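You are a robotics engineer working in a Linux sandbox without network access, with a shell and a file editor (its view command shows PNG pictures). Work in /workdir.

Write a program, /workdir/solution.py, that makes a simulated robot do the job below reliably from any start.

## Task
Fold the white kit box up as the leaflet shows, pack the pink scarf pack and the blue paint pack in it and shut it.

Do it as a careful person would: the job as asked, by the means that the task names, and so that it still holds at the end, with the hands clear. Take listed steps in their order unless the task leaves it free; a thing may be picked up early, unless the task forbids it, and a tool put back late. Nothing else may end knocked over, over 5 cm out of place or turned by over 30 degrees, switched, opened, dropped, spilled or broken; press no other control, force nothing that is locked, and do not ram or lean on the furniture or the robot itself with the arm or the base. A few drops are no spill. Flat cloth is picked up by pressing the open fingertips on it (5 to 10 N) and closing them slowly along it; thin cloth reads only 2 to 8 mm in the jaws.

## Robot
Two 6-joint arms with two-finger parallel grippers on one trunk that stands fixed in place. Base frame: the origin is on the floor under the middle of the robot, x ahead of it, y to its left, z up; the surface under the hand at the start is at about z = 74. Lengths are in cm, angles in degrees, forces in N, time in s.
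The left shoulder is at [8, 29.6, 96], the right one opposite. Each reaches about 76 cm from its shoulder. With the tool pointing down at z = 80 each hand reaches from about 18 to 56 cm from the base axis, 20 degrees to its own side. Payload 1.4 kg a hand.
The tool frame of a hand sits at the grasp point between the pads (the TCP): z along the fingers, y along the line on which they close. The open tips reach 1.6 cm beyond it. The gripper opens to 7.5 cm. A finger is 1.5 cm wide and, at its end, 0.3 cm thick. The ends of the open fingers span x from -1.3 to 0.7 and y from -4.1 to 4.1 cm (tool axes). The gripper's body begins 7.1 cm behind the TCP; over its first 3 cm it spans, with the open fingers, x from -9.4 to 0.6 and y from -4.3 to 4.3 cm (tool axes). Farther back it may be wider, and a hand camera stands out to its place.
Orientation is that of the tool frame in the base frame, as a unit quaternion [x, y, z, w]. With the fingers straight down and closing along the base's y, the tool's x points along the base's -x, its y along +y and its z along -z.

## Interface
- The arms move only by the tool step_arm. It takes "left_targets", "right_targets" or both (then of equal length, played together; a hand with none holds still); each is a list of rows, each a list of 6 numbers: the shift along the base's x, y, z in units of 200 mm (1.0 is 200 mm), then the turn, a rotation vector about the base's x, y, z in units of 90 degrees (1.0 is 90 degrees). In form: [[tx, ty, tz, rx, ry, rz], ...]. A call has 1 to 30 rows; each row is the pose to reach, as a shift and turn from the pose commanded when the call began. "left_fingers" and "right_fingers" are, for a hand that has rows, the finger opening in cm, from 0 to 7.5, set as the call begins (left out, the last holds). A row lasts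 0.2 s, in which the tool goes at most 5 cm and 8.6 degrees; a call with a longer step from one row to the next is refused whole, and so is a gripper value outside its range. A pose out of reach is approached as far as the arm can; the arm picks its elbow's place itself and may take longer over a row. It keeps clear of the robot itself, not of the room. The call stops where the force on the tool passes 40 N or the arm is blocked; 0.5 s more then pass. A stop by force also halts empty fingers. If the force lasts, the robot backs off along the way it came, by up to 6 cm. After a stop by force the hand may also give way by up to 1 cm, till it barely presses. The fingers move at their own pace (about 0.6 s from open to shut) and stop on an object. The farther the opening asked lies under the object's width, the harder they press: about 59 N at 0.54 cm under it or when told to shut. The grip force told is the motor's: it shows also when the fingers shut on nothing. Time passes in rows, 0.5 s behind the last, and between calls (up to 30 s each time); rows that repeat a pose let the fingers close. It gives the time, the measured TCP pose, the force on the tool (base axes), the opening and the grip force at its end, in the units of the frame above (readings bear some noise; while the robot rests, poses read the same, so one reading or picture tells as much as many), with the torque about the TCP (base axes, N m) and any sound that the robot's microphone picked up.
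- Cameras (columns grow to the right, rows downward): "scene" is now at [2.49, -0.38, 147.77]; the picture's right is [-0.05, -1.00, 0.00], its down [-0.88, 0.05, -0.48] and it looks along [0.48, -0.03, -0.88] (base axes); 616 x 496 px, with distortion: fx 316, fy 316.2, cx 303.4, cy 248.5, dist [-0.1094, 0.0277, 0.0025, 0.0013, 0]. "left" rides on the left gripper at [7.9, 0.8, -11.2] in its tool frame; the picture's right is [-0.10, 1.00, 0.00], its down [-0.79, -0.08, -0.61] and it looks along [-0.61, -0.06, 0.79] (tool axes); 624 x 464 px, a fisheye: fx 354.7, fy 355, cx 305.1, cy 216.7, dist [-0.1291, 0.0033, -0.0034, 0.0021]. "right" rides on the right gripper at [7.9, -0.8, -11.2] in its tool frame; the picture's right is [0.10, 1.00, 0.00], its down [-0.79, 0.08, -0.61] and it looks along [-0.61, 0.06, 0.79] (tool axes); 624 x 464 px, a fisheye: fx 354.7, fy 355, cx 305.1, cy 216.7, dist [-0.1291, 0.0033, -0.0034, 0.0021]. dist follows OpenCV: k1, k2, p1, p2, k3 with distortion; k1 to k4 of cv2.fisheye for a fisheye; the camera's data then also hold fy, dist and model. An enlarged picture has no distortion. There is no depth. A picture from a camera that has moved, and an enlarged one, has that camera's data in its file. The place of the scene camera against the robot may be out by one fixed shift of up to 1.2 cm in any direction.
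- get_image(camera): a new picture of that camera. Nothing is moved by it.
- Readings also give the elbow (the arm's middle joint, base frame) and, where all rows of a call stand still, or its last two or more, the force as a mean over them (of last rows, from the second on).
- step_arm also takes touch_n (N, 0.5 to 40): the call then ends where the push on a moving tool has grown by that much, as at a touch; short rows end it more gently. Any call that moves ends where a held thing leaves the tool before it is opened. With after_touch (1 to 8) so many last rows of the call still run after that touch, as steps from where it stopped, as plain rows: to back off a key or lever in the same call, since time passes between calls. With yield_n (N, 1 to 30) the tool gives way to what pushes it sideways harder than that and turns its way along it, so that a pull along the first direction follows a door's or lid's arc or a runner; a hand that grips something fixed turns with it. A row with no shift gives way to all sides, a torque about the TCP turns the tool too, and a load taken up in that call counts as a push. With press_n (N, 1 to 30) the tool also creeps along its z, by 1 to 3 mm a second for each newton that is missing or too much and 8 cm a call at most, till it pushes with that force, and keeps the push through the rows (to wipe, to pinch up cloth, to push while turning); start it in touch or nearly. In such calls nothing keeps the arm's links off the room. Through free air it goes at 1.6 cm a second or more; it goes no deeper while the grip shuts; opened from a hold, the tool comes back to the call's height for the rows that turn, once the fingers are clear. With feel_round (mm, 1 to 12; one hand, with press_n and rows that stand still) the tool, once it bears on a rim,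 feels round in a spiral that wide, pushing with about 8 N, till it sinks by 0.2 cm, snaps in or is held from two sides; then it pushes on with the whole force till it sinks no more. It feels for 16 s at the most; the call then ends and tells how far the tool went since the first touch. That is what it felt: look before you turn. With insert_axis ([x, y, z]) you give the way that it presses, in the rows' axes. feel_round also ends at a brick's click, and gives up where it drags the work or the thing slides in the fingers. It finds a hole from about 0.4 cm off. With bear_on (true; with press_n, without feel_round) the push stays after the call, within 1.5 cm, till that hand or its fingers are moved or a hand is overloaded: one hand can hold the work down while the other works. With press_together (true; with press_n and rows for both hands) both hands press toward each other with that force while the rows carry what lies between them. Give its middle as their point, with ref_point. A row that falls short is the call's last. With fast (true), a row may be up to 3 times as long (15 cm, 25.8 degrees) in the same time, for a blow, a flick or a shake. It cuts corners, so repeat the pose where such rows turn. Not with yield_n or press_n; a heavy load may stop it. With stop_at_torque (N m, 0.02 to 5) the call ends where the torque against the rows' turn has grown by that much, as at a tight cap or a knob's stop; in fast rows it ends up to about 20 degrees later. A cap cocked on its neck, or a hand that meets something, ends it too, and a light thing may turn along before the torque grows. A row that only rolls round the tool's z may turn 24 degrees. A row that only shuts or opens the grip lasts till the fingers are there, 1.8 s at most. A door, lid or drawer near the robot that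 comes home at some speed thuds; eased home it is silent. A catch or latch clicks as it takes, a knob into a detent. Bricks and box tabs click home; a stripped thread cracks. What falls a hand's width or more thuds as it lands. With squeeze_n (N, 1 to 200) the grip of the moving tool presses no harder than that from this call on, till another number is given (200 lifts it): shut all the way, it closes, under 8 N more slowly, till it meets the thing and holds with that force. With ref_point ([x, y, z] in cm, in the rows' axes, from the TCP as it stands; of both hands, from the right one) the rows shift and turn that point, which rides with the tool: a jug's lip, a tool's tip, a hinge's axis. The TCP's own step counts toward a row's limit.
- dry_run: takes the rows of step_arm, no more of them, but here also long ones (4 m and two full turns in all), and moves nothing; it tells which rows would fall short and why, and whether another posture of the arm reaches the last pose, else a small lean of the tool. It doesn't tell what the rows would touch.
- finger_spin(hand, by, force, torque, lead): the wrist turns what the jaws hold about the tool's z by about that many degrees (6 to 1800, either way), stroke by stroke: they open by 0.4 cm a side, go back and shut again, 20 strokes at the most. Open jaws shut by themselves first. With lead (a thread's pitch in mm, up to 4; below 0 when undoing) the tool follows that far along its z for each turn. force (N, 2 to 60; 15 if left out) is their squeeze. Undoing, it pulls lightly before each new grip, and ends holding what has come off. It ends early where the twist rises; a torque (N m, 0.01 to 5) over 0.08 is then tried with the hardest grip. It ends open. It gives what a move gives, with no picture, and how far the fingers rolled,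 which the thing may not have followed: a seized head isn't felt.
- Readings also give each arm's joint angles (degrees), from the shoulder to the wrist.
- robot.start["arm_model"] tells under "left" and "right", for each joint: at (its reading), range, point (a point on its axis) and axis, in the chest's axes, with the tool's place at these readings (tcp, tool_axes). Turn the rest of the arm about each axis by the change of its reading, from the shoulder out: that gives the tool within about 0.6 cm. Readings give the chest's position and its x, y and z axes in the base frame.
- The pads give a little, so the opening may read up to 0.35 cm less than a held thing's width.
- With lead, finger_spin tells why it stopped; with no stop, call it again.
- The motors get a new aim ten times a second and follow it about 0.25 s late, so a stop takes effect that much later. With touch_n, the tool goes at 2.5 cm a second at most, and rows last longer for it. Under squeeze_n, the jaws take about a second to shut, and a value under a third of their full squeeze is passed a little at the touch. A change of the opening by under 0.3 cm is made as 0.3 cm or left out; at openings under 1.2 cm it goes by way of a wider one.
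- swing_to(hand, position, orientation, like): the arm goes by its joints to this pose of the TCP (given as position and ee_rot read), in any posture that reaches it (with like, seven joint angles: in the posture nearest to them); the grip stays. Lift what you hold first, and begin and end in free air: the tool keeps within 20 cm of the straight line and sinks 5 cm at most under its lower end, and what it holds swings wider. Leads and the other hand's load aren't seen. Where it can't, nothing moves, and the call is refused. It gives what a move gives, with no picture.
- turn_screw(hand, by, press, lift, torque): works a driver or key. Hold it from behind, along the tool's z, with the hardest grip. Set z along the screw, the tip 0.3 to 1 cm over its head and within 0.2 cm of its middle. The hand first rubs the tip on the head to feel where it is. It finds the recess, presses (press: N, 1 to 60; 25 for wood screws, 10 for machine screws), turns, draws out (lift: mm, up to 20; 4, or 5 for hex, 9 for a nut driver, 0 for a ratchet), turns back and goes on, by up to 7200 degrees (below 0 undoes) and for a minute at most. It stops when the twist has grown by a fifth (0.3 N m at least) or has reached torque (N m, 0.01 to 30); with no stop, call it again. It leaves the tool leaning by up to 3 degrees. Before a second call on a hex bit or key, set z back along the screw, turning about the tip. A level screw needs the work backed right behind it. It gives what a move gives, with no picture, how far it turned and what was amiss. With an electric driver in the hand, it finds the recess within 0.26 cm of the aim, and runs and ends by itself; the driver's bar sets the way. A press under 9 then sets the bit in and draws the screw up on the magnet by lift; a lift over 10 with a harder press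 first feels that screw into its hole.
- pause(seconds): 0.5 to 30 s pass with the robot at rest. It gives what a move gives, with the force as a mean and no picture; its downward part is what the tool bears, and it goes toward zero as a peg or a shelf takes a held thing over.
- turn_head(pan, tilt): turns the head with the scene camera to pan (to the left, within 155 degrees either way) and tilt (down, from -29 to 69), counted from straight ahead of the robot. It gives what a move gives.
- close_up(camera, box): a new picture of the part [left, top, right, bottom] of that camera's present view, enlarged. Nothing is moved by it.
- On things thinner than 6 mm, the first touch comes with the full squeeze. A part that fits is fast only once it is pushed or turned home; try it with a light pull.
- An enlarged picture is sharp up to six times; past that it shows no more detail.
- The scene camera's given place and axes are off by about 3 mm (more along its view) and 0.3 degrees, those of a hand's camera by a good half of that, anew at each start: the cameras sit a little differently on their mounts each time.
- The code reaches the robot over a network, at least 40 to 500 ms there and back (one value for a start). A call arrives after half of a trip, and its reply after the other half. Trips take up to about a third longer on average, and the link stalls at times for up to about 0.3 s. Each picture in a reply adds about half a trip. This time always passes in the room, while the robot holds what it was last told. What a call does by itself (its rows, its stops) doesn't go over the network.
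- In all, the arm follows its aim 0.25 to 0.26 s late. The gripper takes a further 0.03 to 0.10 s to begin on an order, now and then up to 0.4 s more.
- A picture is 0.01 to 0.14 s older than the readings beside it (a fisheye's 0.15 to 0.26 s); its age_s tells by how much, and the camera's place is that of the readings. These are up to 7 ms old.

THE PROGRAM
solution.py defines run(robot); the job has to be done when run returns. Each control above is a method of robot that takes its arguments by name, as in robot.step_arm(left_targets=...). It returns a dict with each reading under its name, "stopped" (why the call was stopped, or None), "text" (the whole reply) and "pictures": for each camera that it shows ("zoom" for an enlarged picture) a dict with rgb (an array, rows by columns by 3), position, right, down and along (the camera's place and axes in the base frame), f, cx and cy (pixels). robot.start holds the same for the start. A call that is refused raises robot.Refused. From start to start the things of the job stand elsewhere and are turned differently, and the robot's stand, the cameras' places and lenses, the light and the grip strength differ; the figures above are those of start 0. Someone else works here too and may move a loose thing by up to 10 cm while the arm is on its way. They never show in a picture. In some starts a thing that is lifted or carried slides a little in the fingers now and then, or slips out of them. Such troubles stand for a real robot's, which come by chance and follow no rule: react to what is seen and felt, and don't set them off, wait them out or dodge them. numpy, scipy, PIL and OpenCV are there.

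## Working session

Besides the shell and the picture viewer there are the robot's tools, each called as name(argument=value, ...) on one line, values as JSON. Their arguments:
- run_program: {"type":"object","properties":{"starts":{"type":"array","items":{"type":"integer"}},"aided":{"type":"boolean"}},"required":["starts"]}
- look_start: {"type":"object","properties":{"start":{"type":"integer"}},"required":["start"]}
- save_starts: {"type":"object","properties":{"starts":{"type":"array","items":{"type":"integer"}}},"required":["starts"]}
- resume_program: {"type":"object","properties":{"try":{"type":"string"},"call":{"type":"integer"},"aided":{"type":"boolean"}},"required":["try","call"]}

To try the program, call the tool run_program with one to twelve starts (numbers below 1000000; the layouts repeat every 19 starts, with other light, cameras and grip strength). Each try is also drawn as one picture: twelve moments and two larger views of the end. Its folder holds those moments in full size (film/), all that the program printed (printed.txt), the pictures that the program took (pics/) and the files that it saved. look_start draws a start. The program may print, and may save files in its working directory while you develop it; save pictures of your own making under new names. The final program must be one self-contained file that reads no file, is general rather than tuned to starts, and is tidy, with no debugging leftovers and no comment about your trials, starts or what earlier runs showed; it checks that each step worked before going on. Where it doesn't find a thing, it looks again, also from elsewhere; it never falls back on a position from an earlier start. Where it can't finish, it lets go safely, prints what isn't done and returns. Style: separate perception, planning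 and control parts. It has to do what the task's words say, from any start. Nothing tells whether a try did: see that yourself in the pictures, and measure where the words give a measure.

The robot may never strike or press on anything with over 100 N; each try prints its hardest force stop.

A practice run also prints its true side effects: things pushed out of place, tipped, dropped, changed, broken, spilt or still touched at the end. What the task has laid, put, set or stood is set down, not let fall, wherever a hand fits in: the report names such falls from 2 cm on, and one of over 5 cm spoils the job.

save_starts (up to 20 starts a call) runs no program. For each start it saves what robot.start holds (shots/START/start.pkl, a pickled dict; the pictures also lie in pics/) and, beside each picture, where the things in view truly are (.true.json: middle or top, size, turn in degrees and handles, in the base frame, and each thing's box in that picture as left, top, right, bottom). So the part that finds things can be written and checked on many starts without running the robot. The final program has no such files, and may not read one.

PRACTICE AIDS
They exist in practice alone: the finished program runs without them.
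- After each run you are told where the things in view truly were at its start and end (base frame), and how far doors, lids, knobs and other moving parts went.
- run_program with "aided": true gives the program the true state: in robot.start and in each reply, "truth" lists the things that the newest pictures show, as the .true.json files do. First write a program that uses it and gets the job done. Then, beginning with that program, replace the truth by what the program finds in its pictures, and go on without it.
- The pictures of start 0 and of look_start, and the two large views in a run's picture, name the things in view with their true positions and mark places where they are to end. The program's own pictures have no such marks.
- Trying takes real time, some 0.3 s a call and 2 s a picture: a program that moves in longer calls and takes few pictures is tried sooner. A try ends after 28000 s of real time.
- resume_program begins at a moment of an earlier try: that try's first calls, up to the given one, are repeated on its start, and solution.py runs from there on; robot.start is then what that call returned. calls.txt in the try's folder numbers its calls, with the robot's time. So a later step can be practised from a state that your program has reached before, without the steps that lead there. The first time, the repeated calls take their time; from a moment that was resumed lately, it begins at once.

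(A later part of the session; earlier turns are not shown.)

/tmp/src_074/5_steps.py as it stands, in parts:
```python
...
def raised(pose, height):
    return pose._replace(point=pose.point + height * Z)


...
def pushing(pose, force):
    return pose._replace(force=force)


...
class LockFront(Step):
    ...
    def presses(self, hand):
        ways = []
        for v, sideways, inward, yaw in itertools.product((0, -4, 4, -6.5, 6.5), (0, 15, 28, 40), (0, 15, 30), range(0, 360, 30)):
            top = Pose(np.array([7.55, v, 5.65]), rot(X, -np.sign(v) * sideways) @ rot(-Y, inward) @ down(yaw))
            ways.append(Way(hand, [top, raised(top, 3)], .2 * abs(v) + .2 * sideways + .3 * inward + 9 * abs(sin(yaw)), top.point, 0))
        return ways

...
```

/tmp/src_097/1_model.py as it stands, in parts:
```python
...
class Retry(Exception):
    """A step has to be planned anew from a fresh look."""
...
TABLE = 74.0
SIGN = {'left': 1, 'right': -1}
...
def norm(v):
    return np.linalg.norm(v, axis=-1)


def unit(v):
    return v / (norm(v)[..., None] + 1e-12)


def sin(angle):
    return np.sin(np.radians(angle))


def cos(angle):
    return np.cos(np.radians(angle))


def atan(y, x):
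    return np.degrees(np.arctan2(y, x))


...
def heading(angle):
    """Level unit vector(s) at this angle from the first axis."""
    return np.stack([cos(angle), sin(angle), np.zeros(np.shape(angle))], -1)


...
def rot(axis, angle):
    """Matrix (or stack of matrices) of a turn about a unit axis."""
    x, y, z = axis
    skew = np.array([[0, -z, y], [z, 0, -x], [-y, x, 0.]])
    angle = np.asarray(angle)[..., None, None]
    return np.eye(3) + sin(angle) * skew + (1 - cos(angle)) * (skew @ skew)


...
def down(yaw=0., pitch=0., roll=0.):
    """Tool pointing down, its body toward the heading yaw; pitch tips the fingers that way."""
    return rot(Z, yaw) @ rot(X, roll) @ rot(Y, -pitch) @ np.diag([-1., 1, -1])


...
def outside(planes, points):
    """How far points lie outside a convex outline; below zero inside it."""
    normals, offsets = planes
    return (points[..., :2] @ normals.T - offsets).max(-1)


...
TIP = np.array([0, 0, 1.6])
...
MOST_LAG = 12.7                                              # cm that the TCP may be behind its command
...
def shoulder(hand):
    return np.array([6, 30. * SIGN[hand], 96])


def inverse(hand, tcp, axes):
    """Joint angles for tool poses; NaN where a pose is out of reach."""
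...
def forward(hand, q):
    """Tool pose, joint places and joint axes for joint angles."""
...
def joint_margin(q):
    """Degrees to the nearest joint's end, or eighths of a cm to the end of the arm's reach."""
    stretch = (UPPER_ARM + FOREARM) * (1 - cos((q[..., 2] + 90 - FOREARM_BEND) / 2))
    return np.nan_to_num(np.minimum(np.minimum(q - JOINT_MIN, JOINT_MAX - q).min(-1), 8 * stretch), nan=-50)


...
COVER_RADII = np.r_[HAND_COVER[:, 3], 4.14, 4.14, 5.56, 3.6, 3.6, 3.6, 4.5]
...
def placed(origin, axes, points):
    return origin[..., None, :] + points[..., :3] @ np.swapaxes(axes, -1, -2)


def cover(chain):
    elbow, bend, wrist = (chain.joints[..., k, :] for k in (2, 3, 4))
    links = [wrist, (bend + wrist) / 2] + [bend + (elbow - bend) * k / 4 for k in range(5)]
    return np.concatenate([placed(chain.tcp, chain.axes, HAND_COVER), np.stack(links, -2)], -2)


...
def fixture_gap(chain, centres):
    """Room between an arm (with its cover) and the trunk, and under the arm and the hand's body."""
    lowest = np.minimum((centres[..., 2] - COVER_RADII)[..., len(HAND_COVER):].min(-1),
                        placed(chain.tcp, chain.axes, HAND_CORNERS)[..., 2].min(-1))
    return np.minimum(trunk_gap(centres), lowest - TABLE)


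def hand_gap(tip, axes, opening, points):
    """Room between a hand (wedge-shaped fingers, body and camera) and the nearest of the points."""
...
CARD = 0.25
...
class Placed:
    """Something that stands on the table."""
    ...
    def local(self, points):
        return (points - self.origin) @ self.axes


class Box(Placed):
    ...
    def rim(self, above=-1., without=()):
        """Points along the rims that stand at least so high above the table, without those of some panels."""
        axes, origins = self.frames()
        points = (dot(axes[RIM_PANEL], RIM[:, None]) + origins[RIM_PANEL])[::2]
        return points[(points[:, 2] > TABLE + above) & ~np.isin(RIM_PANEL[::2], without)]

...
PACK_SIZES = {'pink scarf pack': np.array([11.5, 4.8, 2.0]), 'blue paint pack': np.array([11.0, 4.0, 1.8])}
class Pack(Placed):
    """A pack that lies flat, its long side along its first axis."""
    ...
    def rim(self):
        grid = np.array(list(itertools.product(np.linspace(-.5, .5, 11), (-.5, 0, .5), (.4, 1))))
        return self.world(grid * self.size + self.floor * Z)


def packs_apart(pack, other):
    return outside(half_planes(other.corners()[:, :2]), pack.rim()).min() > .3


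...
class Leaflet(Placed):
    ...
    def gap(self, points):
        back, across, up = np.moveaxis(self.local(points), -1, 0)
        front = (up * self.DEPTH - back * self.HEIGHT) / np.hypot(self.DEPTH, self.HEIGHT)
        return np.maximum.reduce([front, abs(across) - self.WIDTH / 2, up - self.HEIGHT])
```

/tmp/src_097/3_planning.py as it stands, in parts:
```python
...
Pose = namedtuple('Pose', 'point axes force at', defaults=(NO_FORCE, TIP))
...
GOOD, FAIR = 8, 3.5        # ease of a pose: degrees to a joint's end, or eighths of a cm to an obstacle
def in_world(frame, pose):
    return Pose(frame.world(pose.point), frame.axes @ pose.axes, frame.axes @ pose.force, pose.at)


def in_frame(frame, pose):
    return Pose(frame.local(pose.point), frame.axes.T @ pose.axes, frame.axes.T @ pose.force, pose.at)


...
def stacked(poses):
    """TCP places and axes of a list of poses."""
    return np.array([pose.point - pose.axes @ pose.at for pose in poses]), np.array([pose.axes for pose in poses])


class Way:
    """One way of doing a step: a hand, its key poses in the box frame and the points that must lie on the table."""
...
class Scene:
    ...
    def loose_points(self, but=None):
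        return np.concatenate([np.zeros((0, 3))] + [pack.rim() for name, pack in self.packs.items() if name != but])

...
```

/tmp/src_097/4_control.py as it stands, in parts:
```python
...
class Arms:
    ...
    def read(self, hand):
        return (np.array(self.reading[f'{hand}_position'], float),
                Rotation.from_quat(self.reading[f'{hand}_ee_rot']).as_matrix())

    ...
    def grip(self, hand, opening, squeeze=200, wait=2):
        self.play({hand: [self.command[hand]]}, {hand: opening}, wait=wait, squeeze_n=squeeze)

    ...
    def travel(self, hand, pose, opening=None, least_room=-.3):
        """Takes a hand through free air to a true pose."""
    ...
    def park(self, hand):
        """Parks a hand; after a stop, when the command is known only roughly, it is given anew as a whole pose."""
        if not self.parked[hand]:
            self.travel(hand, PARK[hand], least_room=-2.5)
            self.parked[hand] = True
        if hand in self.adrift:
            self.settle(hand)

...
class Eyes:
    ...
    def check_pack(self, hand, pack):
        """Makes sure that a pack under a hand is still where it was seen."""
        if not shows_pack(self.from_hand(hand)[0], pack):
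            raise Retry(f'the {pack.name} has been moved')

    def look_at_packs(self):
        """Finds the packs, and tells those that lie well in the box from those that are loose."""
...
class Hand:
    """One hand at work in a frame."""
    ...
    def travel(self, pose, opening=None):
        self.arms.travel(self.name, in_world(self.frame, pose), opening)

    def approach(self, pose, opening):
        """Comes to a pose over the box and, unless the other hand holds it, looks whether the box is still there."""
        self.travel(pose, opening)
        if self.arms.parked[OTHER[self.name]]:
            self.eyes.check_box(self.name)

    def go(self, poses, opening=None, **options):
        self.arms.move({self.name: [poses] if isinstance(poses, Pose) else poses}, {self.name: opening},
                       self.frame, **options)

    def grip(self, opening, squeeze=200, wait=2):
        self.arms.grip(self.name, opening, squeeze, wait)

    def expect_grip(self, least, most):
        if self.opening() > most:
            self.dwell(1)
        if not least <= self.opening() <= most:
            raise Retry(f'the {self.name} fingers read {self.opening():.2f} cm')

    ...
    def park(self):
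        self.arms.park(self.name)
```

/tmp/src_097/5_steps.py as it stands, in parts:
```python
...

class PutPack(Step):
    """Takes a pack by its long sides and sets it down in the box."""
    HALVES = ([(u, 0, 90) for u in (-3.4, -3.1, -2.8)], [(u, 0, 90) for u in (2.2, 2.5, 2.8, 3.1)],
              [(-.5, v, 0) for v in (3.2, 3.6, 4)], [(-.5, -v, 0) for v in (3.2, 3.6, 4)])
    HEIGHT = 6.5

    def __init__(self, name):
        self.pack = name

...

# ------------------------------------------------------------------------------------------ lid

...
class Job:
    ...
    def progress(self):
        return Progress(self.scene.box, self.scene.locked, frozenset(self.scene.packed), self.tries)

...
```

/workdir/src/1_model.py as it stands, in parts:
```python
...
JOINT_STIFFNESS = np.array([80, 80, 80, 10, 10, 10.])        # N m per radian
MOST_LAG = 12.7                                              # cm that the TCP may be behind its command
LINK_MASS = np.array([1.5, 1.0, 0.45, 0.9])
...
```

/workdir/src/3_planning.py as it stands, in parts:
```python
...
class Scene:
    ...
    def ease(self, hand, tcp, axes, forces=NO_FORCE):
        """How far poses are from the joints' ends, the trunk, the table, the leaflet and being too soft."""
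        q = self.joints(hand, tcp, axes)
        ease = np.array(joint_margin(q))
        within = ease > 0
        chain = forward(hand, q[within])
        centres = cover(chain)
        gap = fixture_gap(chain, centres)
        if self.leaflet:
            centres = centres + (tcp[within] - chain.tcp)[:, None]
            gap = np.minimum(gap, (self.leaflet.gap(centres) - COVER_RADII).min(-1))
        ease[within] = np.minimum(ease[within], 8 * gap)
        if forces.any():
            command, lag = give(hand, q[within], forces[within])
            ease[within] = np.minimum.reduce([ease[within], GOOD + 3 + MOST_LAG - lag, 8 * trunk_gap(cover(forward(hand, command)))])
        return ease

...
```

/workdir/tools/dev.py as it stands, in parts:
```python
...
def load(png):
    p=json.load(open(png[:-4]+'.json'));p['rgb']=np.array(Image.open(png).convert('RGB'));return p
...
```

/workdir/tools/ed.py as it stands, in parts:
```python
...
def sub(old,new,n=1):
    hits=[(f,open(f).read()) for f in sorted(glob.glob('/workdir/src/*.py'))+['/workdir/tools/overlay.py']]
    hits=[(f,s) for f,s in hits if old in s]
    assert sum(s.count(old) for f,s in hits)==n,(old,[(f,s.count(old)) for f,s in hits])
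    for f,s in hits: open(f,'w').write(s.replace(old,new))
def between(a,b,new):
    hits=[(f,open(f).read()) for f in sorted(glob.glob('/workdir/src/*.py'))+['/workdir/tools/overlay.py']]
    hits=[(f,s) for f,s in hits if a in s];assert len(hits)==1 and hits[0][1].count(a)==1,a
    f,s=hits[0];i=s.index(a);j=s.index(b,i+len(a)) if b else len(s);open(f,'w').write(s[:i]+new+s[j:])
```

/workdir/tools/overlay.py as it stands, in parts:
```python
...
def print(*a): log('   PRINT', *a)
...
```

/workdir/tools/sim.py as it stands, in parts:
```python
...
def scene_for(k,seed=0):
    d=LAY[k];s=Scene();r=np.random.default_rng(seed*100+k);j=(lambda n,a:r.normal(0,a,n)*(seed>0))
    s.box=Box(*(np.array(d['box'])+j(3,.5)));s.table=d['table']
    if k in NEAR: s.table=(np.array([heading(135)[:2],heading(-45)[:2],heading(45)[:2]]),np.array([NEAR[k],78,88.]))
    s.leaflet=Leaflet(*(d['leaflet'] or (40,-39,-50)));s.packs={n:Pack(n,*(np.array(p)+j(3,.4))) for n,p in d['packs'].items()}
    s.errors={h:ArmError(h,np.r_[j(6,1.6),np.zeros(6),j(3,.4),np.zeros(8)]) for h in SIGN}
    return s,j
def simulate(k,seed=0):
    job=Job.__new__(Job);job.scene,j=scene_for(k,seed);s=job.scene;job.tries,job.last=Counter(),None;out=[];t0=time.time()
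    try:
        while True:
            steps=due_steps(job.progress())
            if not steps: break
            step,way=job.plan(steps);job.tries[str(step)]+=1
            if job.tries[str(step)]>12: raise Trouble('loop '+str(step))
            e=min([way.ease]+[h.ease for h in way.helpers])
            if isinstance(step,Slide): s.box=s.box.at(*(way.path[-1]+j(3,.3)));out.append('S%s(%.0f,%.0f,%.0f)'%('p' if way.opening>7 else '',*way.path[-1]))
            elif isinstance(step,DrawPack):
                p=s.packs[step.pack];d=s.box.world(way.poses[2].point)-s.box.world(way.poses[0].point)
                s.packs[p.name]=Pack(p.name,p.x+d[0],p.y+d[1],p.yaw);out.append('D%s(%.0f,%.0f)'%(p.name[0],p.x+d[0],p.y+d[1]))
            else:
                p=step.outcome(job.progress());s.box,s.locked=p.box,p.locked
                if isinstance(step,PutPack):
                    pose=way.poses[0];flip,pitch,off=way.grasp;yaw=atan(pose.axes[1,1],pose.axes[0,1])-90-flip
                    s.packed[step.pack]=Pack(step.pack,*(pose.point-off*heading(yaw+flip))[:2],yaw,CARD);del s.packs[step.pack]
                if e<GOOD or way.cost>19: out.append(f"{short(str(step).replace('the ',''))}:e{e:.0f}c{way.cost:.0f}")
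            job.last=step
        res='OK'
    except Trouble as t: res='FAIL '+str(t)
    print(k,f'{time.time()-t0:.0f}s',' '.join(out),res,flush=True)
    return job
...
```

```bash
cd /workdir && cat tools/ed.py && cat > /tmp/e.py <<'E'
exec(open('/workdir/tools/ed.py').read())
between('class PutPack(Step):', '# ------------------------------------------------------------------------------------------ lid', '''class PackStep(Step):
    """A step in which a pack is taken by its long sides."""
    HEIGHT = 6.5

    def __init__(self, name):
        self.pack = name

    def grasp(self, pack, flip, pitch, offset):
        return in_world(pack, Pose(offset * heading(flip) + (pack.floor + .45 + .7 * sin(abs(pitch))) * Z, down(flip, pitch)))

    def grasps(self, scene, box, pitches, offsets):
        """The best grasps (cost, ease, hand, flip, pitch, offset) with which the pack can be taken where it lies."""
        pack, best = scene.packs[self.pack], []
        points = np.r_[box.rim(1.), scene.loose_points(self.pack)]
        for hand, flip in itertools.product(SIGN, (0, 180)):
            grasps = []
            for pitch, offset in itertools.product(pitches, offsets):
                pose = self.grasp(pack, flip, pitch, offset)
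                ease = scene.ease(hand, *stacked([pose, raised(pose, self.HEIGHT)])).min()
                if ease > FAIR and hand_gap(pose.point, pose.axes, self.spread(pack), points) > 0:
                    grasps.append((.25 * abs(pitch) + 2 * abs(offset), ease, hand, flip, pitch, offset))
            best += sorted(grasps, key=lambda grasp: grasp[0] - 2 * min(grasp[1], 12))[:5]
        return best

    def spread(self, pack):
        """The opening with which the fingers come down beside a pack."""
        return pack.size[1] + 1.2 if pack.floor else 7.4

    def take(self, hand, pack, grasp):
        hand.travel(raised(grasp, self.HEIGHT), self.spread(pack))
        hand.eyes.check_pack(hand.name, pack)
        hand.go(grasp, step=2)
        hand.go(grasp, 0, squeeze_n=10, wait=7)
        self.expect_held(hand, pack)

    def expect_held(self, hand, pack):
        hand.expect_grip(pack.size[1] - .8, pack.size[1] + .5)


class PutPack(PackStep):
    """Sets a pack down in the box."""
    HALVES = ([(u, 0, 90) for u in (-3.4, -3.1, -2.8)], [(u, 0, 90) for u in (2.2, 2.5, 2.8, 3.1)],
              [(-.5, v, 0) for v in (3.2, 3.6, 4)], [(-.5, -v, 0) for v in (3.2, 3.6, 4)])

    def __str__(self):
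        return f'pack the {self.pack}'

    def ways(self, scene, box):
        ways, others = [], [pack for name, pack in scene.packed.items() if name != self.pack]
        points = np.concatenate([box.local(box.rim(1.))] + [pack.rim() - TABLE * Z for pack in others])
        opening = PACK_SIZES[self.pack][1] + .8
        grasps = self.grasps(scene, box, range(-10, 36, 5), (0, -2.5, 2.5)) if self.pack in scene.packs else []
        for (cost, ease, hand, *grasp), half, half_turn in itertools.product(grasps, self.HALVES, (0, 180)):
            slots = [Pack(self.pack, u, v, yaw + half_turn, CARD) for u, v, yaw in half]
            poses = [raised(self.grasp(slot, *grasp), -TABLE) for slot in slots if all(packs_apart(slot, other) for other in others)]
            gaps = [min(.4, hand_gap(pose.point, pose.axes, opening, points)) + .01 * norm(pose.point) for pose in poses]
            if max(gaps, default=-1) > 0:
                pose = poses[np.argmax(gaps)]
                ways.append(Way(hand, [pose, raised(pose, self.HEIGHT)], cost - 10 * max(gaps) + 3 * abs(sin(half[0][2])),
                                pose.point, opening, grasp=grasp, limit=ease))
        return ways

    def outcome(self, progress):
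        return progress._replace(packed=progress.packed | {self.pack})

    def perform(self, eyes, way):
        scene, table = eyes.scene, Placed(0, 0, 0)
        pack, hand = scene.packs[self.pack], Hand(eyes, way.hand, table)
        grasp = in_frame(table, self.grasp(pack, *way.grasp))
        self.take(hand, pack, grasp)
        scene.carried = pack
        try:
            hand.go(raised(grasp, self.HEIGHT), step=2)
            hand.frame = scene.box
            hand.approach(way.poses[1], None)
            self.expect_held(hand, pack)
            hand.go(way.poses[0], step=1.5)
        except Retry:
            if hand.opening() > pack.size[1] - .8:
                hand.frame = table
                hand.travel(raised(grasp, self.HEIGHT))
                hand.go(grasp, step=1.5)
            raise
        finally:
            scene.carried = None
        hand.grip(way.opening)
        hand.go(raised(way.poses[0], self.HEIGHT), step=2)


class DrawPack(PackStep):
    """Draws a pack over the table: to where it is easier to grasp, or off some needed points.

    Where the fingers do not reach round it, they are shut and hooked over its far edge.
    """
    PUSH, DRAG, RADIUS = 3, 1.5, 6.5

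    def __init__(self, name, needed=None):
        super().__init__(name)
        self.needed = needed

    def __str__(self):
        return f'draw the {self.pack} ' + ('nearer' if self.needed is None else 'aside')

    def room(self, centres, points):
        """Room between a pack at these places, however it is turned, and the points."""
        return cKDTree(points[:, :2]).query(centres[..., :2])[0] - self.RADIUS

    def handiness(self, scene, centres, yaw):
        """How easily a pack could be grasped at these places."""
        best = np.full(len(centres), -99.)
        for hand, flip, pitch in itertools.product(SIGN, (0, 180), (0, 10, 20)):
            axes = down(np.full(len(centres), yaw + flip), pitch)
            ease = np.minimum(*(scene.ease(hand, centres + up * Z - axes @ TIP, axes) for up in (.6, 7)))
            best = np.maximum(best, np.minimum(ease, 16) - .2 * pitch)
        return best

    def shifts(self, scene, box, pack):
        """The useful and free straight paths for the pack, best first, with their costs and how handy it lies after them."""
        shifts = np.array([far * heading(bearing) for far, bearing in itertools.product(range(4, 25, 2), range(0, 360, 10))])
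        stops = pack.origin + shifts[:, None] * np.linspace(0, 1, 6)[:, None]
        room = np.minimum(self.room(stops, np.r_[box.rim(), scene.loose_points(self.pack)]), -outside(scene.table, stops) - 5)
        if scene.leaflet:
            room = np.minimum(room, scene.leaflet.gap(stops) - self.RADIUS)
        values = self.handiness(scene, stops[:, -1], pack.yaw)
        costs = .3 * norm(shifts) + 2 * np.maximum(0, 2 - room[:, -1])
        if self.needed is None:
            now = self.handiness(scene, pack.origin[None], pack.yaw)
            costs, useful = costs - values, (values > now + 3) & (now <= GOOD)
        else:
            useful = (self.room(stops[:, -1], self.needed) > 2) & (self.room(pack.origin, self.needed) < 2)
        usable = np.flatnonzero(useful & (room.min(1) >= np.minimum(room[:, 0] - .3, 0)))
        return [(shifts[k], costs[k], values[k]) for k in usable[np.argsort(costs[usable])]]

    def hooks(self, pack, shift):
        """Hooks (cost, hand, pose) over the long edge that trails when the pack is shifted so."""
        normal = pack.axes[:, 1] * -np.sign(pack.axes[:, 1] @ shift)
        edge = pack.origin + shift / (shift @ normal) * pack.size[1] / 2 + (pack.size[2] + .1) * Z
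        for hand, pitch, spin in itertools.product(SIGN, range(32, 65, 8), (0, -45, 45, -90, 90)):
            bearing = atan(*(edge - shoulder(hand))[1::-1])
            if heading(bearing) @ normal > .6:
                yield (18 + .1 * pitch + .03 * abs(spin) + .4 * norm(shift), hand,
                       Pose(edge + .7 * normal + .9 * heading(bearing), down(bearing, pitch) @ rot(Z, spin)))

    def ways(self, scene, box):
        ways, pack = [], scene.packs[self.pack]
        things, shifts = np.r_[box.rim(1.), scene.loose_points(self.pack)], self.shifts(scene, box, pack)
        grasps = [(cost, hand, self.grasp(pack, *grasp))
                  for cost, _, hand, *grasp in self.grasps(scene, box, range(0, 49, 8), (0, -2, -3.5))] if shifts else []
        crosswise = [path for path in shifts if abs(unit(path[0]) @ pack.axes[:, 1]) > cos(35)]
        holds = ([(path, grasp, self.spread(pack)) for path in shifts[:12] for grasp in grasps]
                 + [(path, hook, 0) for path in crosswise[:8] for hook in self.hooks(pack, path[0])])
        for (shift, cost, value), (effort, hand, start), opening in holds:
            goal = start._replace(point=start.point + shift)
            poses = [raised(goal, 5), goal, raised(start, 5), start]
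            if (scene.ease(hand, *stacked(poses)).min() > FAIR
                    and hand_gap(np.linspace(start.point, goal.point, 4), start.axes, opening, things).min() > .6):
                ways.append(Way(hand, [in_frame(box, pose) for pose in poses], 2 * cost + effort, opening=opening,
                                limit=30 if value > GOOD or self.needed is not None else FAIR + 1, shift=shift))
        return ways

    def rate(self, scene, box, ways, places):
        origins, turned = np.c_[places[:, :2], np.full(len(places), TABLE)], rot(Z, places[:, 2])
        rims, start = placed(origins, turned, box.local(box.rim()[::3])), scene.packs[self.pack].origin
        clear = {shift: self.room(rims, np.linspace(start, start + shift, 8)).min(1) > 1
                 for shift in {tuple(way.shift) for way in ways}}
        return np.reshape([way.limit * clear[tuple(way.shift)] for way in ways], (len(ways), len(places))).T

    def perform(self, eyes, way):
        hand, (over, goal, above, start) = Hand(eyes, way.hand, eyes.scene.box), way.poses
        pack, points = eyes.scene.packs[self.pack], np.linspace(start.point, goal.point, 6)
        if way.opening:
            self.take(hand, pack, start)
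            hand.go([Pose(point + .2 * Z, start.axes) for point in points] + [goal], step=2)
            hand.grip(way.opening)
        else:
            hand.travel(above, 0)
            eyes.check_pack(way.hand, pack)
            hand.go(raised(start, .3), step=2)
            hand.go(pushing(start, -self.PUSH * Z), step=.7)
            hand.go([Pose(point, start.axes, self.DRAG * unit(goal.point - start.point) - self.PUSH * Z) for point in points], step=1.2)
        hand.go([goal, over], step=1.5)
        hand.park()
        eyes.look_at_packs()
        if norm(eyes.scene.packs.get(self.pack, pack).origin - pack.origin) < 1.5:
            raise Retry('the pack did not follow')


''')
sub('MOST_LAG = 12.7 ', 'MOST_LAG = 10.8 ')
sub('GOOD + 3 + MOST_LAG - lag', 'GOOD + 4 + MOST_LAG - lag')
E
python3 /tmp/e.py && sed -i "s/p=s.packs\[step.pack\];d=s.box.world(way.poses\[2\].point)-s.box.world(way.poses\[0\].point)/p=s.packs[step.pack];d=way.shift/; s/out.append('D%s(%.0f,%.0f)'%(p.name\[0\],/out.append('%s%s(%.0f,%.0f)'%('D' if way.opening else 'H',p.name[0],/" tools/sim.py && grep -n "way.shift" -A1 tools/sim.py && sed -n 207,262p src/5_steps.py
```

```text
import glob
def sub(old,new,n=1):
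    hits=[(f,open(f).read()) for f in sorted(glob.glob('/workdir/src/*.py'))+['/workdir/tools/overlay.py']]
    hits=[(f,s) for f,s in hits if old in s]
    assert sum(s.count(old) for f,s in hits)==n,(old,[(f,s.count(old)) for f,s in hits])
    for f,s in hits: open(f,'w').write(s.replace(old,new))
def between(a,b,new):
    hits=[(f,open(f).read()) for f in sorted(glob.glob('/workdir/src/*.py'))+['/workdir/tools/overlay.py']]
    hits=[(f,s) for f,s in hits if a in s];assert len(hits)==1 and hits[0][1].count(a)==1,a
    f,s=hits[0];i=s.index(a);j=s.index(b,i+len(a)) if b else len(s);open(f,'w').write(s[:i]+new+s[j:])
23:                p=s.packs[step.pack];d=way.shift
24-                s.packs[p.name]=Pack(p.name,p.x+d[0],p.y+d[1],p.yaw);out.append('%s%s(%.0f,%.0f)'%('D' if way.opening else 'H',p.name[0],p.x+d[0],p.y+d[1]))
class FoldAstride(CreaseStep):
    """Bends a standing panel far over onto its neighbour, which one fingertip holds down."""
    INSET, PUSH = 4.6, 18

    def __init__(self, name):
        super().__init__(name)
        # A side's ears meet the front and back walls on the way, so it takes more force and goes less far.
        self.top, self.radius, self.firm = (149, 3.3, 1) if self.kind == 'side' else (156, 2.9, 0)

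    def __str__(self):
        return f'crease the {self.name}'

    def stance(self, straddle, angle):
        """Roll and opening with which the outer finger bears on the panel at this angle."""
        def across(radius, angle):
            return radius * heading(angle) + CARD / 2 * heading(angle - 90) + [self.INSET, -CARD / 2, 0]

        tip = across(self.radius, max(angle, 122))
        roll = atan(tip[1], tip[0])
        if angle >= 122:
            return roll, norm(tip)
        roll = np.interp(angle, (68, 122), (4, roll))
        return roll, across(straddle.length, angle) @ heading(roll)

    def key_poses(self, straddle):
        return [straddle.pose(-self.INSET, .25, 8, 0, 7), straddle.pose(-self.INSET, 7, 4, 0, 7),
                self.bearing(straddle, 135, self.firm)]

    def bearing(self, straddle, angle, firm):
        roll, opening = self.stance(straddle, angle)
        return pushing(straddle.pose(-self.INSET, .25, roll, 0, opening), -(self.PUSH + 4 * firm) * Z - 6 * firm * straddle.out)

    def folds(self, box):
        return {self.name: 87}

    def perform(self, eyes, way):
        hand, straddle, start = Hand(eyes, way.hand, eyes.scene.box), way.straddle, eyes.scene.box[self.name]
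        roll, opening = self.stance(straddle, start)
        opening = min(7.4, opening + .8)
        hand.approach(straddle.pose(-self.INSET, 7, roll / 2, 0, opening), opening)
        hand.go(straddle.pose(-self.INSET, 1.2, roll, 0, opening), step=2)
        hand.go(straddle.pose(-self.INSET, .1, roll, 0, opening), step=.5, wait=1)
        hand.go(straddle.pose(-self.INSET, .25, roll, self.PUSH, opening), step=1.2)
        for angle in np.linspace(start, self.top, int((self.top - start) / 12) + 2)[1:]:
            firm = self.firm * np.interp(angle, (130, self.top), (0, 1))
            hand.go(self.bearing(straddle, angle, firm), self.stance(straddle, angle)[1] - .1, step=1.5, squeeze_n=25 + 15 * firm)
        hand.dwell()
        for angle in np.linspace(self.top, 88, 4)[1:]:
            roll, opening = self.stance(straddle, angle)
            hand.go(straddle.pose(-self.INSET, .25, roll, self.PUSH / 2, opening), opening + .3)
        hand.go(straddle.pose(-self.INSET, .5, roll, 0, opening + 1), opening + 1)
        hand.go(straddle.pose(-self.INSET, 7, roll / 2, 0, opening + 1))


# ----------------------------------------------------------------------------------------- ears
```

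```bash
cd /workdir && export OMP_NUM_THREADS=1 OPENBLAS_NUM_THREADS=1; (timeout 560 python3 tools/sim.py 0 2 4 6 8 10 12 14 16 18 > /tmp/s1.txt 2>&1 &) ; timeout 560 python3 tools/sim.py 1 3 5 7 9 11 13 15 17 > /tmp/s2.txt 2>&1; sleep 15; cat /tmp/s1.txt /tmp/s2.txt
```

```text
0 9s S(34,-2,65) S(44,-2,47) RFW:e11c20 RFWO:e15c20 Db(50,18) S(40,8,71) OK
2 14s Dp(52,24) S(36,0,62) S(32,0,62) RFW:e14c20 Db(49,11) S(50,4,32) S(48,6,56) OK
4 11s S(30,-10,55) RFW:e8c20 Hb(55,15) S(42,2,67) OK
6 11s S(36,-12,57) FLFEI:e22c22 S(32,-14,63) Db(50,6) S(44,-2,63) OK
8 7s S(34,2,94) OK
10 8s S(36,-10,60) Dp(44,4) Db(48,12) S(40,0,72) OK
12 12s S(38,-12,55) S(34,-14,55) Db(47,-1) S(42,2,67) OK
14 10s S(38,-10,32) S(30,-10,62) Hp(45,3) S(42,2,68) OK
16 11s FLFEI:e19c22 Db(51,22) S(36,-4,51) Hp(48,8) S(50,4,33) S(46,10,63) OK
1 11s S(38,-4,44) FLFEI:e11c22 S(32,-6,56) RFW:e19c20 Dp(55,14) FAIL no way was found to pack the blue paint pack
3 13s S(30,-14,51) S(34,-16,51) S(32,-18,45) Db(49,-7) S(44,-2,57) OK
5 11s S(34,-8,51) Dp(54,25) S(36,2,63) Db(55,9) S(48,16,57) S(46,10,63) OK
7 10s S(34,-10,70) Db(51,7) S(42,-8,70) OK
9 10s S(32,-22,24) S(32,-6,78) Sp(42,2,66) S(40,0,72) OK
11 9s S(38,-6,52) FLFEI:e20c22 Hp(54,15) Db(48,10) S(38,-2,58) S(44,0,64) OK
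13 7s S(38,-6,51) FLFEI:e19c22 Db(51,18) S(42,4,63) OK
15 10s S(36,-10,65) Hb(48,9) S(50,-2,41) S(46,-6,59) OK
17 7s S(36,-4,68) Hb(55,18) S(42,0,68) OK
```

```bash
cd /workdir && export OMP_NUM_THREADS=1; cat > /tmp/d.py <<'E'
import sys;sys.argv=['x']
__name__='d'
exec(open('/workdir/tools/sim.py').read())
job=simulate(1);s=job.scene
st=DrawPack('blue paint pack');p=s.packs[st.pack]
print(s.box.x,s.box.y,s.box.yaw,p.x,p.y,p.yaw)
sh=st.shifts(s,s.box,p);print([(np.round(p.origin+a)[:2],round(c),round(v)) for a,c,v in sh[:14]])
print(np.round([g[:2]+g[3:] for g in st.grasps(s,s.box,range(0,49,8),(0,-2,-3.5))],1))
w=st.ways(s,s.box);print(len(w))
for hand in SIGN:
  for flip in (0,180):
    for pitch in (32,40,48,56):
      pose=st.grasp(p,flip,pitch,-3.5);print(hand,flip,pitch,np.round(s.ease(hand,*stacked([pose,raised(pose,6.5)])),1),end=' | ')
    print()
E
python3 /tmp/d.py
```

```text
1 9s S(38,-4,44) FLFEI:e11c22 S(32,-6,56) RFW:e19c20 Dp(55,14) FAIL no way was found to pack the blue paint pack
32.0 -6.0 56.0 66.4 -2.8 -13.0
[(array([48., 13.]), -9, 16), (array([46.,  9.]), -9, 16), (array([49.,  7.]), -8, 14), (array([51., 10.]), -8, 14), (array([50., 11.]), -7, 14), (array([47.,  8.]), -7, 14), (array([52., 14.]), -7, 14), (array([54.,  7.]), -7, 12), (array([56.,  9.]), -7, 12), (array([53.,  5.]), -7, 12), (array([56.,  6.]), -7, 11), (array([54., 13.]), -7, 13), (array([51.,  6.]), -7, 12), (array([54., 18.]), -7, 14)]
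[]
0
left 0 32 [-50. -50.] | left 0 40 [1.7 1.7] | left 0 48 [-0.4  6.8] | left 0 56 [-4.   8.9] | 
left 180 32 [-50. -50.] | left 180 40 [-50. -50.] | left 180 48 [-50. -50.] | left 180 56 [-50. -50.] | 
right 0 32 [-50. -50.] | right 0 40 [1.1 0. ] | right 0 48 [-0.4  6.8] | right 0 56 [-4.   8.9] | 
right 180 32 [-50. -50.] | right 180 40 [-50. -50.] | right 180 48 [-50. -50.] | right 180 56 [-50. -50.] | 
```

```bash
cd /workdir && export OMP_NUM_THREADS=1; sed -n 200,275p src/1_model.py; cat > /tmp/d.py <<'E'
import sys;sys.argv=['x']
__name__='d'
exec(open('/workdir/tools/sim.py').read())
s,_=scene_for(1)
st=DrawPack('blue paint pack');p=s.packs[st.pack]
for hand in SIGN:
    for pitch in (32,40,44,48,56):
      pose=st.grasp(p,0,pitch,-3.5);tcp,axes=stacked([pose]);q=inverse(hand,tcp,axes);ch=forward(hand,q);c=cover(ch)
      print(hand,pitch,np.round(q[0]),joint_margin(q).round(1),fixture_gap(ch,c).round(2),(s.leaflet.gap(c)-COVER_RADII).min().round(1))
E
python3 /tmp/d.py
```

```text
# Balls (x, y, z, radius) that cover the open hand, for keeping off the trunk and the leaflet.
HAND_COVER = both_sides([(-1.33, 2.95, -2.48, 3.49), (-8.07, 4.64, -6.13, 2.85), (-.33, 4.69, -5.47, 2.64),
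                         (.15, 3.85, 1.25, 1.43), (-4.5, 3.6, -10, 3.57), (8.69, 0, -12.13, 2.5),
                         (5.69, 0, -11.8, 2.1)])
COVER_RADII = np.r_[HAND_COVER[:, 3], 4.14, 4.14, 5.56, 3.6, 3.6, 3.6, 4.5]
HAND_CORNERS = both_sides([(-9.4, 4.3, -7.1, 0), (.6, 4.3, -7.1, 0), (10, 2, -10.5, 0)])[:, :3]
# Closer fitting balls of the forearm, the wrist link and the hand, for keeping the arms apart.
FOREARM_BALLS = both_sides([(2.3, 0, 1.1, 3.3), (-.5, 0, -2.2, 4.6), (-1, 0, -8.2, 4.8), (-.7, 0, -16.2, 3.2),
                            (0, 0, -23.4, 5.2), (.3, 0, 1.7, 3.4)])
WRIST_BALLS = both_sides([(-.6, 0, -1.3, 3.9), (.1, 0, .9, 3.2), (-7.1, 0, .9, 2.9), (-6.9, 0, -1.9, 2.9)])
HAND_BALLS = both_sides([(8.6, 0, -12, 1.8), (4.5, 0, -12, 1.5), (-4.3, 0, -12.6, 2.8), (-9.2, 3.2, -7, 1.3),
                         (-4.6, 3.3, -8.3, 1.4), (0, 3.7, -7.3, 1.2), (-.3, 0, 0, 1), (-2, 0, -3.5, 1.8)])
BALL_RADII = np.r_[FOREARM_BALLS[:, 3], WRIST_BALLS[:, 3], HAND_BALLS[:, 3]]


def placed(origin, axes, points):
    return origin[..., None, :] + points[..., :3] @ np.swapaxes(axes, -1, -2)


def cover(chain):
    elbow, bend, wrist = (chain.joints[..., k, :] for k in (2, 3, 4))
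    links = [wrist, (bend + wrist) / 2] + [bend + (elbow - bend) * k / 4 for k in range(5)]
    return np.concatenate([placed(chain.tcp, chain.axes, HAND_COVER), np.stack(links, -2)], -2)


def balls(chain):
    parts, across = [placed(chain.tcp, chain.axes, HAND_BALLS)], chain.joint_axes[..., 1, :]
    for k, link in ((4, WRIST_BALLS), (3, FOREARM_BALLS)):
        along = unit(chain.joints[..., k, :] - chain.joints[..., k - 1, :])
        parts.insert(0, placed(chain.joints[..., k, :], np.stack([np.cross(across, along), across, along], -1), link))
    return np.concatenate(parts, -2)


def arm_gap(these, those):
    """Room between two arms, given by their balls."""
    gaps = norm(these[..., :, None, :] - those[..., None, :, :]) - BALL_RADII[:, None] - BALL_RADII
    return gaps.min((-1, -2))


def trunk_gap(centres):
    """Room between an arm's cover and the trunk."""
    x, y, z = np.moveaxis(centres, -1, 0)
    chest = np.hypot(np.maximum(x - CHEST_FRONT, 0), np.maximum(abs(z - CHEST_Z) - CHEST_HALF, 0))
    shoulders = np.sqrt((x - 6.6) ** 2 + (abs(y) - 30) ** 2 + (z - 96) ** 2) - 5
    return (np.minimum(chest, shoulders) - COVER_RADII).min(-1)


def fixture_gap(chain, centres):
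    """Room between an arm (with its cover) and the trunk, and under the arm and the hand's body."""
    lowest = np.minimum((centres[..., 2] - COVER_RADII)[..., len(HAND_COVER):].min(-1),
                        placed(chain.tcp, chain.axes, HAND_CORNERS)[..., 2].min(-1))
    return np.minimum(trunk_gap(centres), lowest - TABLE)


def hand_gap(tip, axes, opening, points):
    """Room between a hand (wedge-shaped fingers, body and camera) and the nearest of the points."""
    if not len(points):
        return np.full(tip.shape[:-1], 99.)
    local = (points - tip[..., None, :]) @ axes
    x, y, back = local[..., 0], abs(local[..., 1]) - np.asarray(opening)[..., None] / 2, -local[..., 2]
    finger = np.maximum.reduce([x - .7, -.68 * (x + .5 + 1.05 * back), -y, y - np.clip(.3 + .28 * back, .3, 2.3),
                                -back, back - 8.7])
    body = np.maximum.reduce([abs(x + 4.6) - 6, abs(local[..., 1]) - 5, 8.7 - back, back - 22])
    camera = norm(local - [8.3, 0, -13.6]) - 2.6
    return np.minimum.reduce([finger, body, camera]).min(-1)


class ArmError:
    """How the true pose of a tool differs from its readings: joint offsets, sag and a shift."""
    SAG = np.array([0, .05, .15, .35, 1.2, 0])                 # degrees per N m
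    SPREAD = np.r_[[2] * 6, .01, .05, .07, .2, .4, .01, 1.2, 1.2, .4, .3, .3, [.15] * 3, [.2] * 3]

    def __init__(self, hand, values=np.zeros(len(SPREAD))):
        self.hand = hand
left 32 [31. nan nan nan 99. 15.] [-50.] [nan] nan
left 40 [ 32.  78.  34.  29. 102.  15.] [6.5] [3.74] 0.2
left 44 [ 32.  73.  48.  17. 103.  14.] [18.4] [2.69] 0.1
left 48 [ 32.  69.  57.   7. 104.  13.] [29.7] [1.64] -0.0
left 56 [ 33.  66.  71. -11. 107.  12.] [49.7] [-0.49] -0.3
right 32 [ 30.  nan  nan  nan 111.  38.] [-50.] [nan] nan
right 40 [ 31.  84.  22.  43. 117.  37.] [1.1] [3.74] 0.2
right 44 [ 32.  76.  40.  30. 120.  36.] [10.6] [2.69] 0.1
right 48 [ 33.  72.  49.  21. 122.  35.] [19.8] [1.64] -0.0
right 56 [ 35.  69.  62.   4. 128.  32.] [36.4] [-0.49] -0.3
```

```bash
cd /workdir && sed -n 450,466p src/1_model.py; grep -n "def find_leaflet" -A42 src/2_perception.py; ls shots/1/pics
```

```text
class Leaflet(Placed):
    """The leaflet's board; its origin is the middle of its lower edge, and it leans back along its first axis."""
    WIDTH, DEPTH, HEIGHT = 42., 13.6, 26.5

    def face(self, across, up):
        """Points of the board, by their place across it and their share of its height."""
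        across, up = np.broadcast_arrays(across, up)
        return np.stack([up * self.DEPTH, across, up * self.HEIGHT], -1)

    def outline(self):
        return self.world(self.face(np.array([-.5, .5, .5, -.5]) * self.WIDTH, np.array([0, 0, 1, 1])))

    def gap(self, points):
        back, across, up = np.moveaxis(self.local(points), -1, 0)
        front = (up * self.DEPTH - back * self.HEIGHT) / np.hypot(self.DEPTH, self.HEIGHT)
        return np.maximum.reduce([front, abs(across) - self.WIDTH / 2, up - self.HEIGHT])
321:def find_leaflet(top, table, box, before):
322-    """The leaflet, by the lower and side edges of its board against the table; as before, unless it is seen better elsewhere."""
323-    board = Leaflet(0, 0, 0)
324-    known = np.float32(top.seen & ~top.mask(box.outlines()))
325-    across, up = np.linspace(-20, 20, 21), np.linspace(.04, .6, 8)
326-    inner = np.r_[board.face(across, .04), board.face(-20.2, up), board.face(20.2, up)]
327-    outer = np.r_[board.face(across, 0) - X, board.face(-22, up), board.face(22, up)]
328-
329-    def score(poses):
330-        turned = rot(Z, poses[:, 2])
331-        origins = np.c_[poses[:, :2], np.full(len(poses), TABLE)]
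332-        values = []
333-        for points in (inner, outer):
334-            cells = top.cells(placed(origins, turned, points)) / 16
335-            values.append((sample(known, cells), sample(top.table, cells)))
336-        (seen, bare), (seen_beside, table) = values
337-        return (seen * seen_beside * table * (1 - bare) - bare).sum(1)
338-
339-    poses, least = np.mgrid[20:76, -56:57, -90:91:4].reshape(3, -1).T.astype(float), 7
340-    if before:
341-        old = np.array([[before.x, before.y, before.yaw]])
342-        poses, least = poses[norm((poses - old) * [1, 1, .3]) < 14], max(least, score(old)[0] + 5)
343-    feet = placed(np.c_[poses[:, :2], 0 * poses[:, 0]], rot(Z, poses[:, 2]), np.array([[0, 21, 0], [0, -21, 0], [15, 0, 0]]))
344-    poses = poses[outside(table, feet).max(1) < 1]
345-    ahead = top.cells(np.c_[poses[:, :2] + 2 * heading(poses[:, 2])[:, :2], np.full(len(poses), TABLE)]) / 16
346-    poses = poses[sample(top.table, ahead) < .5]
347-    if not len(poses):
348-        return before
349-    best = poses[np.concatenate([score(part) for part in np.array_split(poses, 20)]).argmax()]
350-    poses = best + np.array(list(itertools.product(np.arange(-1.5, 1.6, .25), np.arange(-1.5, 1.6, .25), range(-4, 5))))
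351-    scores = score(poses)
352-    return Leaflet(*poses[scores > scores.max() - .2].mean(0)) if scores.max() > least else before
353-
354-
355-def pack_colour(view, name):
356-    red, green, blue = np.moveaxis(view.rgb / (view.rgb.sum(2, keepdims=True) + 30), 2, 0)
357-    if name.startswith('pink'):
358-        return (red - green > .022) & (blue - green > .005)
359-    return blue - red > .23
360-
361-
362-def find_pack(view, name, floor=0.):
363-    """A pack, by the outline of its colour, and how well that outline fits it; None if it isn't seen."""
000_left.json
000_left.png
000_left.true.json
000_right.json
000_right.png
000_right.true.json
000_scene.json
000_scene.png
000_scene.true.json
```

View /workdir/shots/1/pics/000_scene.png

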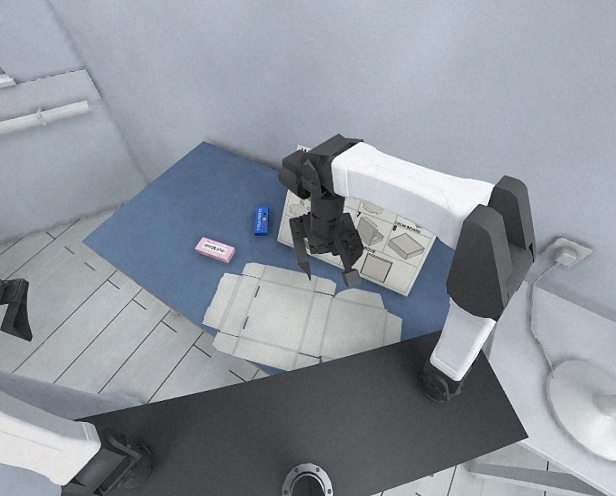

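```bash
cd /workdir && cat > /tmp/e.py <<'E'
exec(open('/workdir/tools/ed.py').read())
between('    def hooks(self, pack, shift):', '    def ways(self, scene, box):\n        ways, pack = [], scene.packs', '''    def presses(self, pack, shift):
        """Holds (cost, hand, pose) of shut fingers: on the end that leads, or hooked over the long edge that trails."""
        along, across = (axis * np.sign(axis @ shift) for axis in pack.axes.T[:2])
        for hand, pitch, spin in itertools.product(SIGN, range(0, 65, 8), (0, -45, 45, -90, 90)):
            bearing = atan(*(pack.origin - shoulder(hand))[1::-1])
            if along @ unit(shift) > cos(45) and pitch <= 40:
                point = 3 * along
            elif across @ unit(shift) > cos(35) and across @ heading(bearing) < -.6 and pitch >= 32:
                point = .9 * heading(bearing) - .7 * across - shift / (shift @ across) * pack.size[1] / 2
            else:
                continue
            yield (18 + .1 * pitch + .03 * abs(spin) + .4 * norm(shift), hand,
                   Pose(pack.origin + point + (pack.size[2] + .2) * Z, down(bearing, pitch) @ rot(Z, spin)))

''')
sub('''        crosswise = [path for path in shifts if abs(unit(path[0]) @ pack.axes[:, 1]) > cos(35)]
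        holds = ([(path, grasp, self.spread(pack)) for path in shifts[:12] for grasp in grasps]
                 + [(path, hook, 0) for path in crosswise[:8] for hook in self.hooks(pack, path[0])])
''','''        presses = [[(path, press, 0) for press in self.presses(pack, path[0])] for path in shifts[:60]]
        holds = sum(list(filter(None, presses))[:10], [(path, grasp, self.spread(pack)) for path in shifts[:12] for grasp in grasps])
''')
sub('Where the fingers do not reach round it, they are shut and hooked over its far edge.','Where the fingers do not reach round it, they are shut and pressed on it.')
sub('PUSH, DRAG, RADIUS = 3, 1.5, 6.5','PUSH, DRAG, RADIUS = 4, 1.8, 6.5')
E
python3 /tmp/e.py; export OMP_NUM_THREADS=1; python3 tools/sim.py 1 4 & python3 tools/sim.py 14 16; wait; python3 tools/lg.py 094_start30 | tail -8; python3 tools/lg.py 094_start25 | tail -9
```

```text
14 11s S(38,-10,32) S(30,-10,62) Hp(45,3) S(42,2,68) OK
1 13s S(38,-4,44) FLFEI:e11c22 S(32,-6,56) RFW:e19c20 Dp(55,14) Hb(48,13) S(50,4,32) S(48,6,56) OK
16 8s FLFEI:e19c22 Hp(52,14) Db(50,19) S(50,4,33) S(46,10,63) OK
4 11s S(30,-10,55) RFW:e8c20 Hb(55,15) S(42,2,67) OK
579 lift R wing R e18 c0 f1 p0 => ERR(-0.9 0.1 0.6) RW=14/17
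594 lift R wing R e18 c0 f1 p0 => ERR(-0.9 0.1 0.7) RW=36
609 R wing up R e23 c0 f1 p0 => @(52 -3 33) ERR(-0.9 0.0 0.4) RW=64
626 crease R wing R e18 c0 f1 p0 => ERR(-0.9 0.1 0.3) RW=90
650 slide box L e25 c3 to=(52.0 2.0 33.3) grip=(0.0 8.6 2.9) w=3.5 => @(52 1 33) ERR(-1.0 0.1 -0.1)
663 lift L wing R e18 c0 f-1 p0 => ERR(-1.0 0.1 -0.1) LW=19/12
678 L wing up R e23 c0 f-1 p0 => ERR(-0.9 0.1 -0.2) LW=71
695 crease L wing R e18 c0 f-1 p0 => ERR(-0.9 0.1 -0.2) LW=89 !! no way was found to raise the lid. Not done: raise the lid, shut the
541 lift flap R e17 c1 f-1 p0 !STOP[549] the held thing left the tool; t => @(44 -6 62) F=29 LW=63
557 flap up R e23 c0 f-1 p0 => F=71
572 lift R wing R e16 c0 f1 p0 => RW=10
585 lift R wing R e16 c0 f1 p0 => RW=34
598 R wing up R e23 c0 f1 p0 => @(45 -6 66) RW=67
613 crease R wing R e17 c0 f1 p0 => RW=92
635 crease L wing R e16 c0 f-1 p0 => LW=83
657 raise lid R e13 c5 f1 p10 v=0 | {f1, p10, v2} e29 c8 => BW=19
676 shut lid R e30 c2 f1 p0 v=3 | {f1, p10, v2} e28 c8 !STOP[692] the held thing left the tool; t => @(35 -56 36) ERR(-13.5 -54.1 -31.0) BW=95/46 L=1/20 F=88/51 RS=89 LW=84/76 !! no way was found to shut the lid. Not done: shut the lid.
```

```bash
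cd /workdir && export OMP_NUM_THREADS=1; grep -n "def scene_of" -A12 tools/dev.py; ls runs/094_start30 runs/094_start30/film; cat > /tmp/d.py <<'E'
exec(open('/workdir/tools/dev.py').read())
S=pickle.load(open(glob.glob('/workdir/runs/094_start30/**/states.pkl',recursive=True)[0],'rb'));print(list(S)[-4:])
E
python3 /tmp/d.py
```

```text
34:def scene_of(run,n):
35-    d=pickle.load(open(f'/workdir/runs/{run}/states.pkl','rb'))[n];s=Scene()
36-    s.box=Box(*d['box']);s.table=d['table'];s.leaflet=d['leaflet'] and Leaflet(*d['leaflet']);s.locked=d['locked']
37-    s.packs={n:Pack(n,*v) for n,v in d['packs'].items()};s.packed={n:Pack(n,*v) for n,v in d['packed'].items()}
38-    for h in SIGN: vars(s.errors[h]).update(d['errors'][h])
39-    return s
runs/094_start30:
calls.txt
film
film.png
log.txt
looks.pkl
pics
printed.txt
solution.py
states.pkl

runs/094_start30/film:
00_0s.png
01_136s.png
02_460s.png
03_693s.png
04_888s.png
05_960s.png
06_1014s.png
07_1116s.png
08_1184s.png
09_1211s.png
10_1264s.png
11_1300s.png
[663, 678, 695, 718]
```

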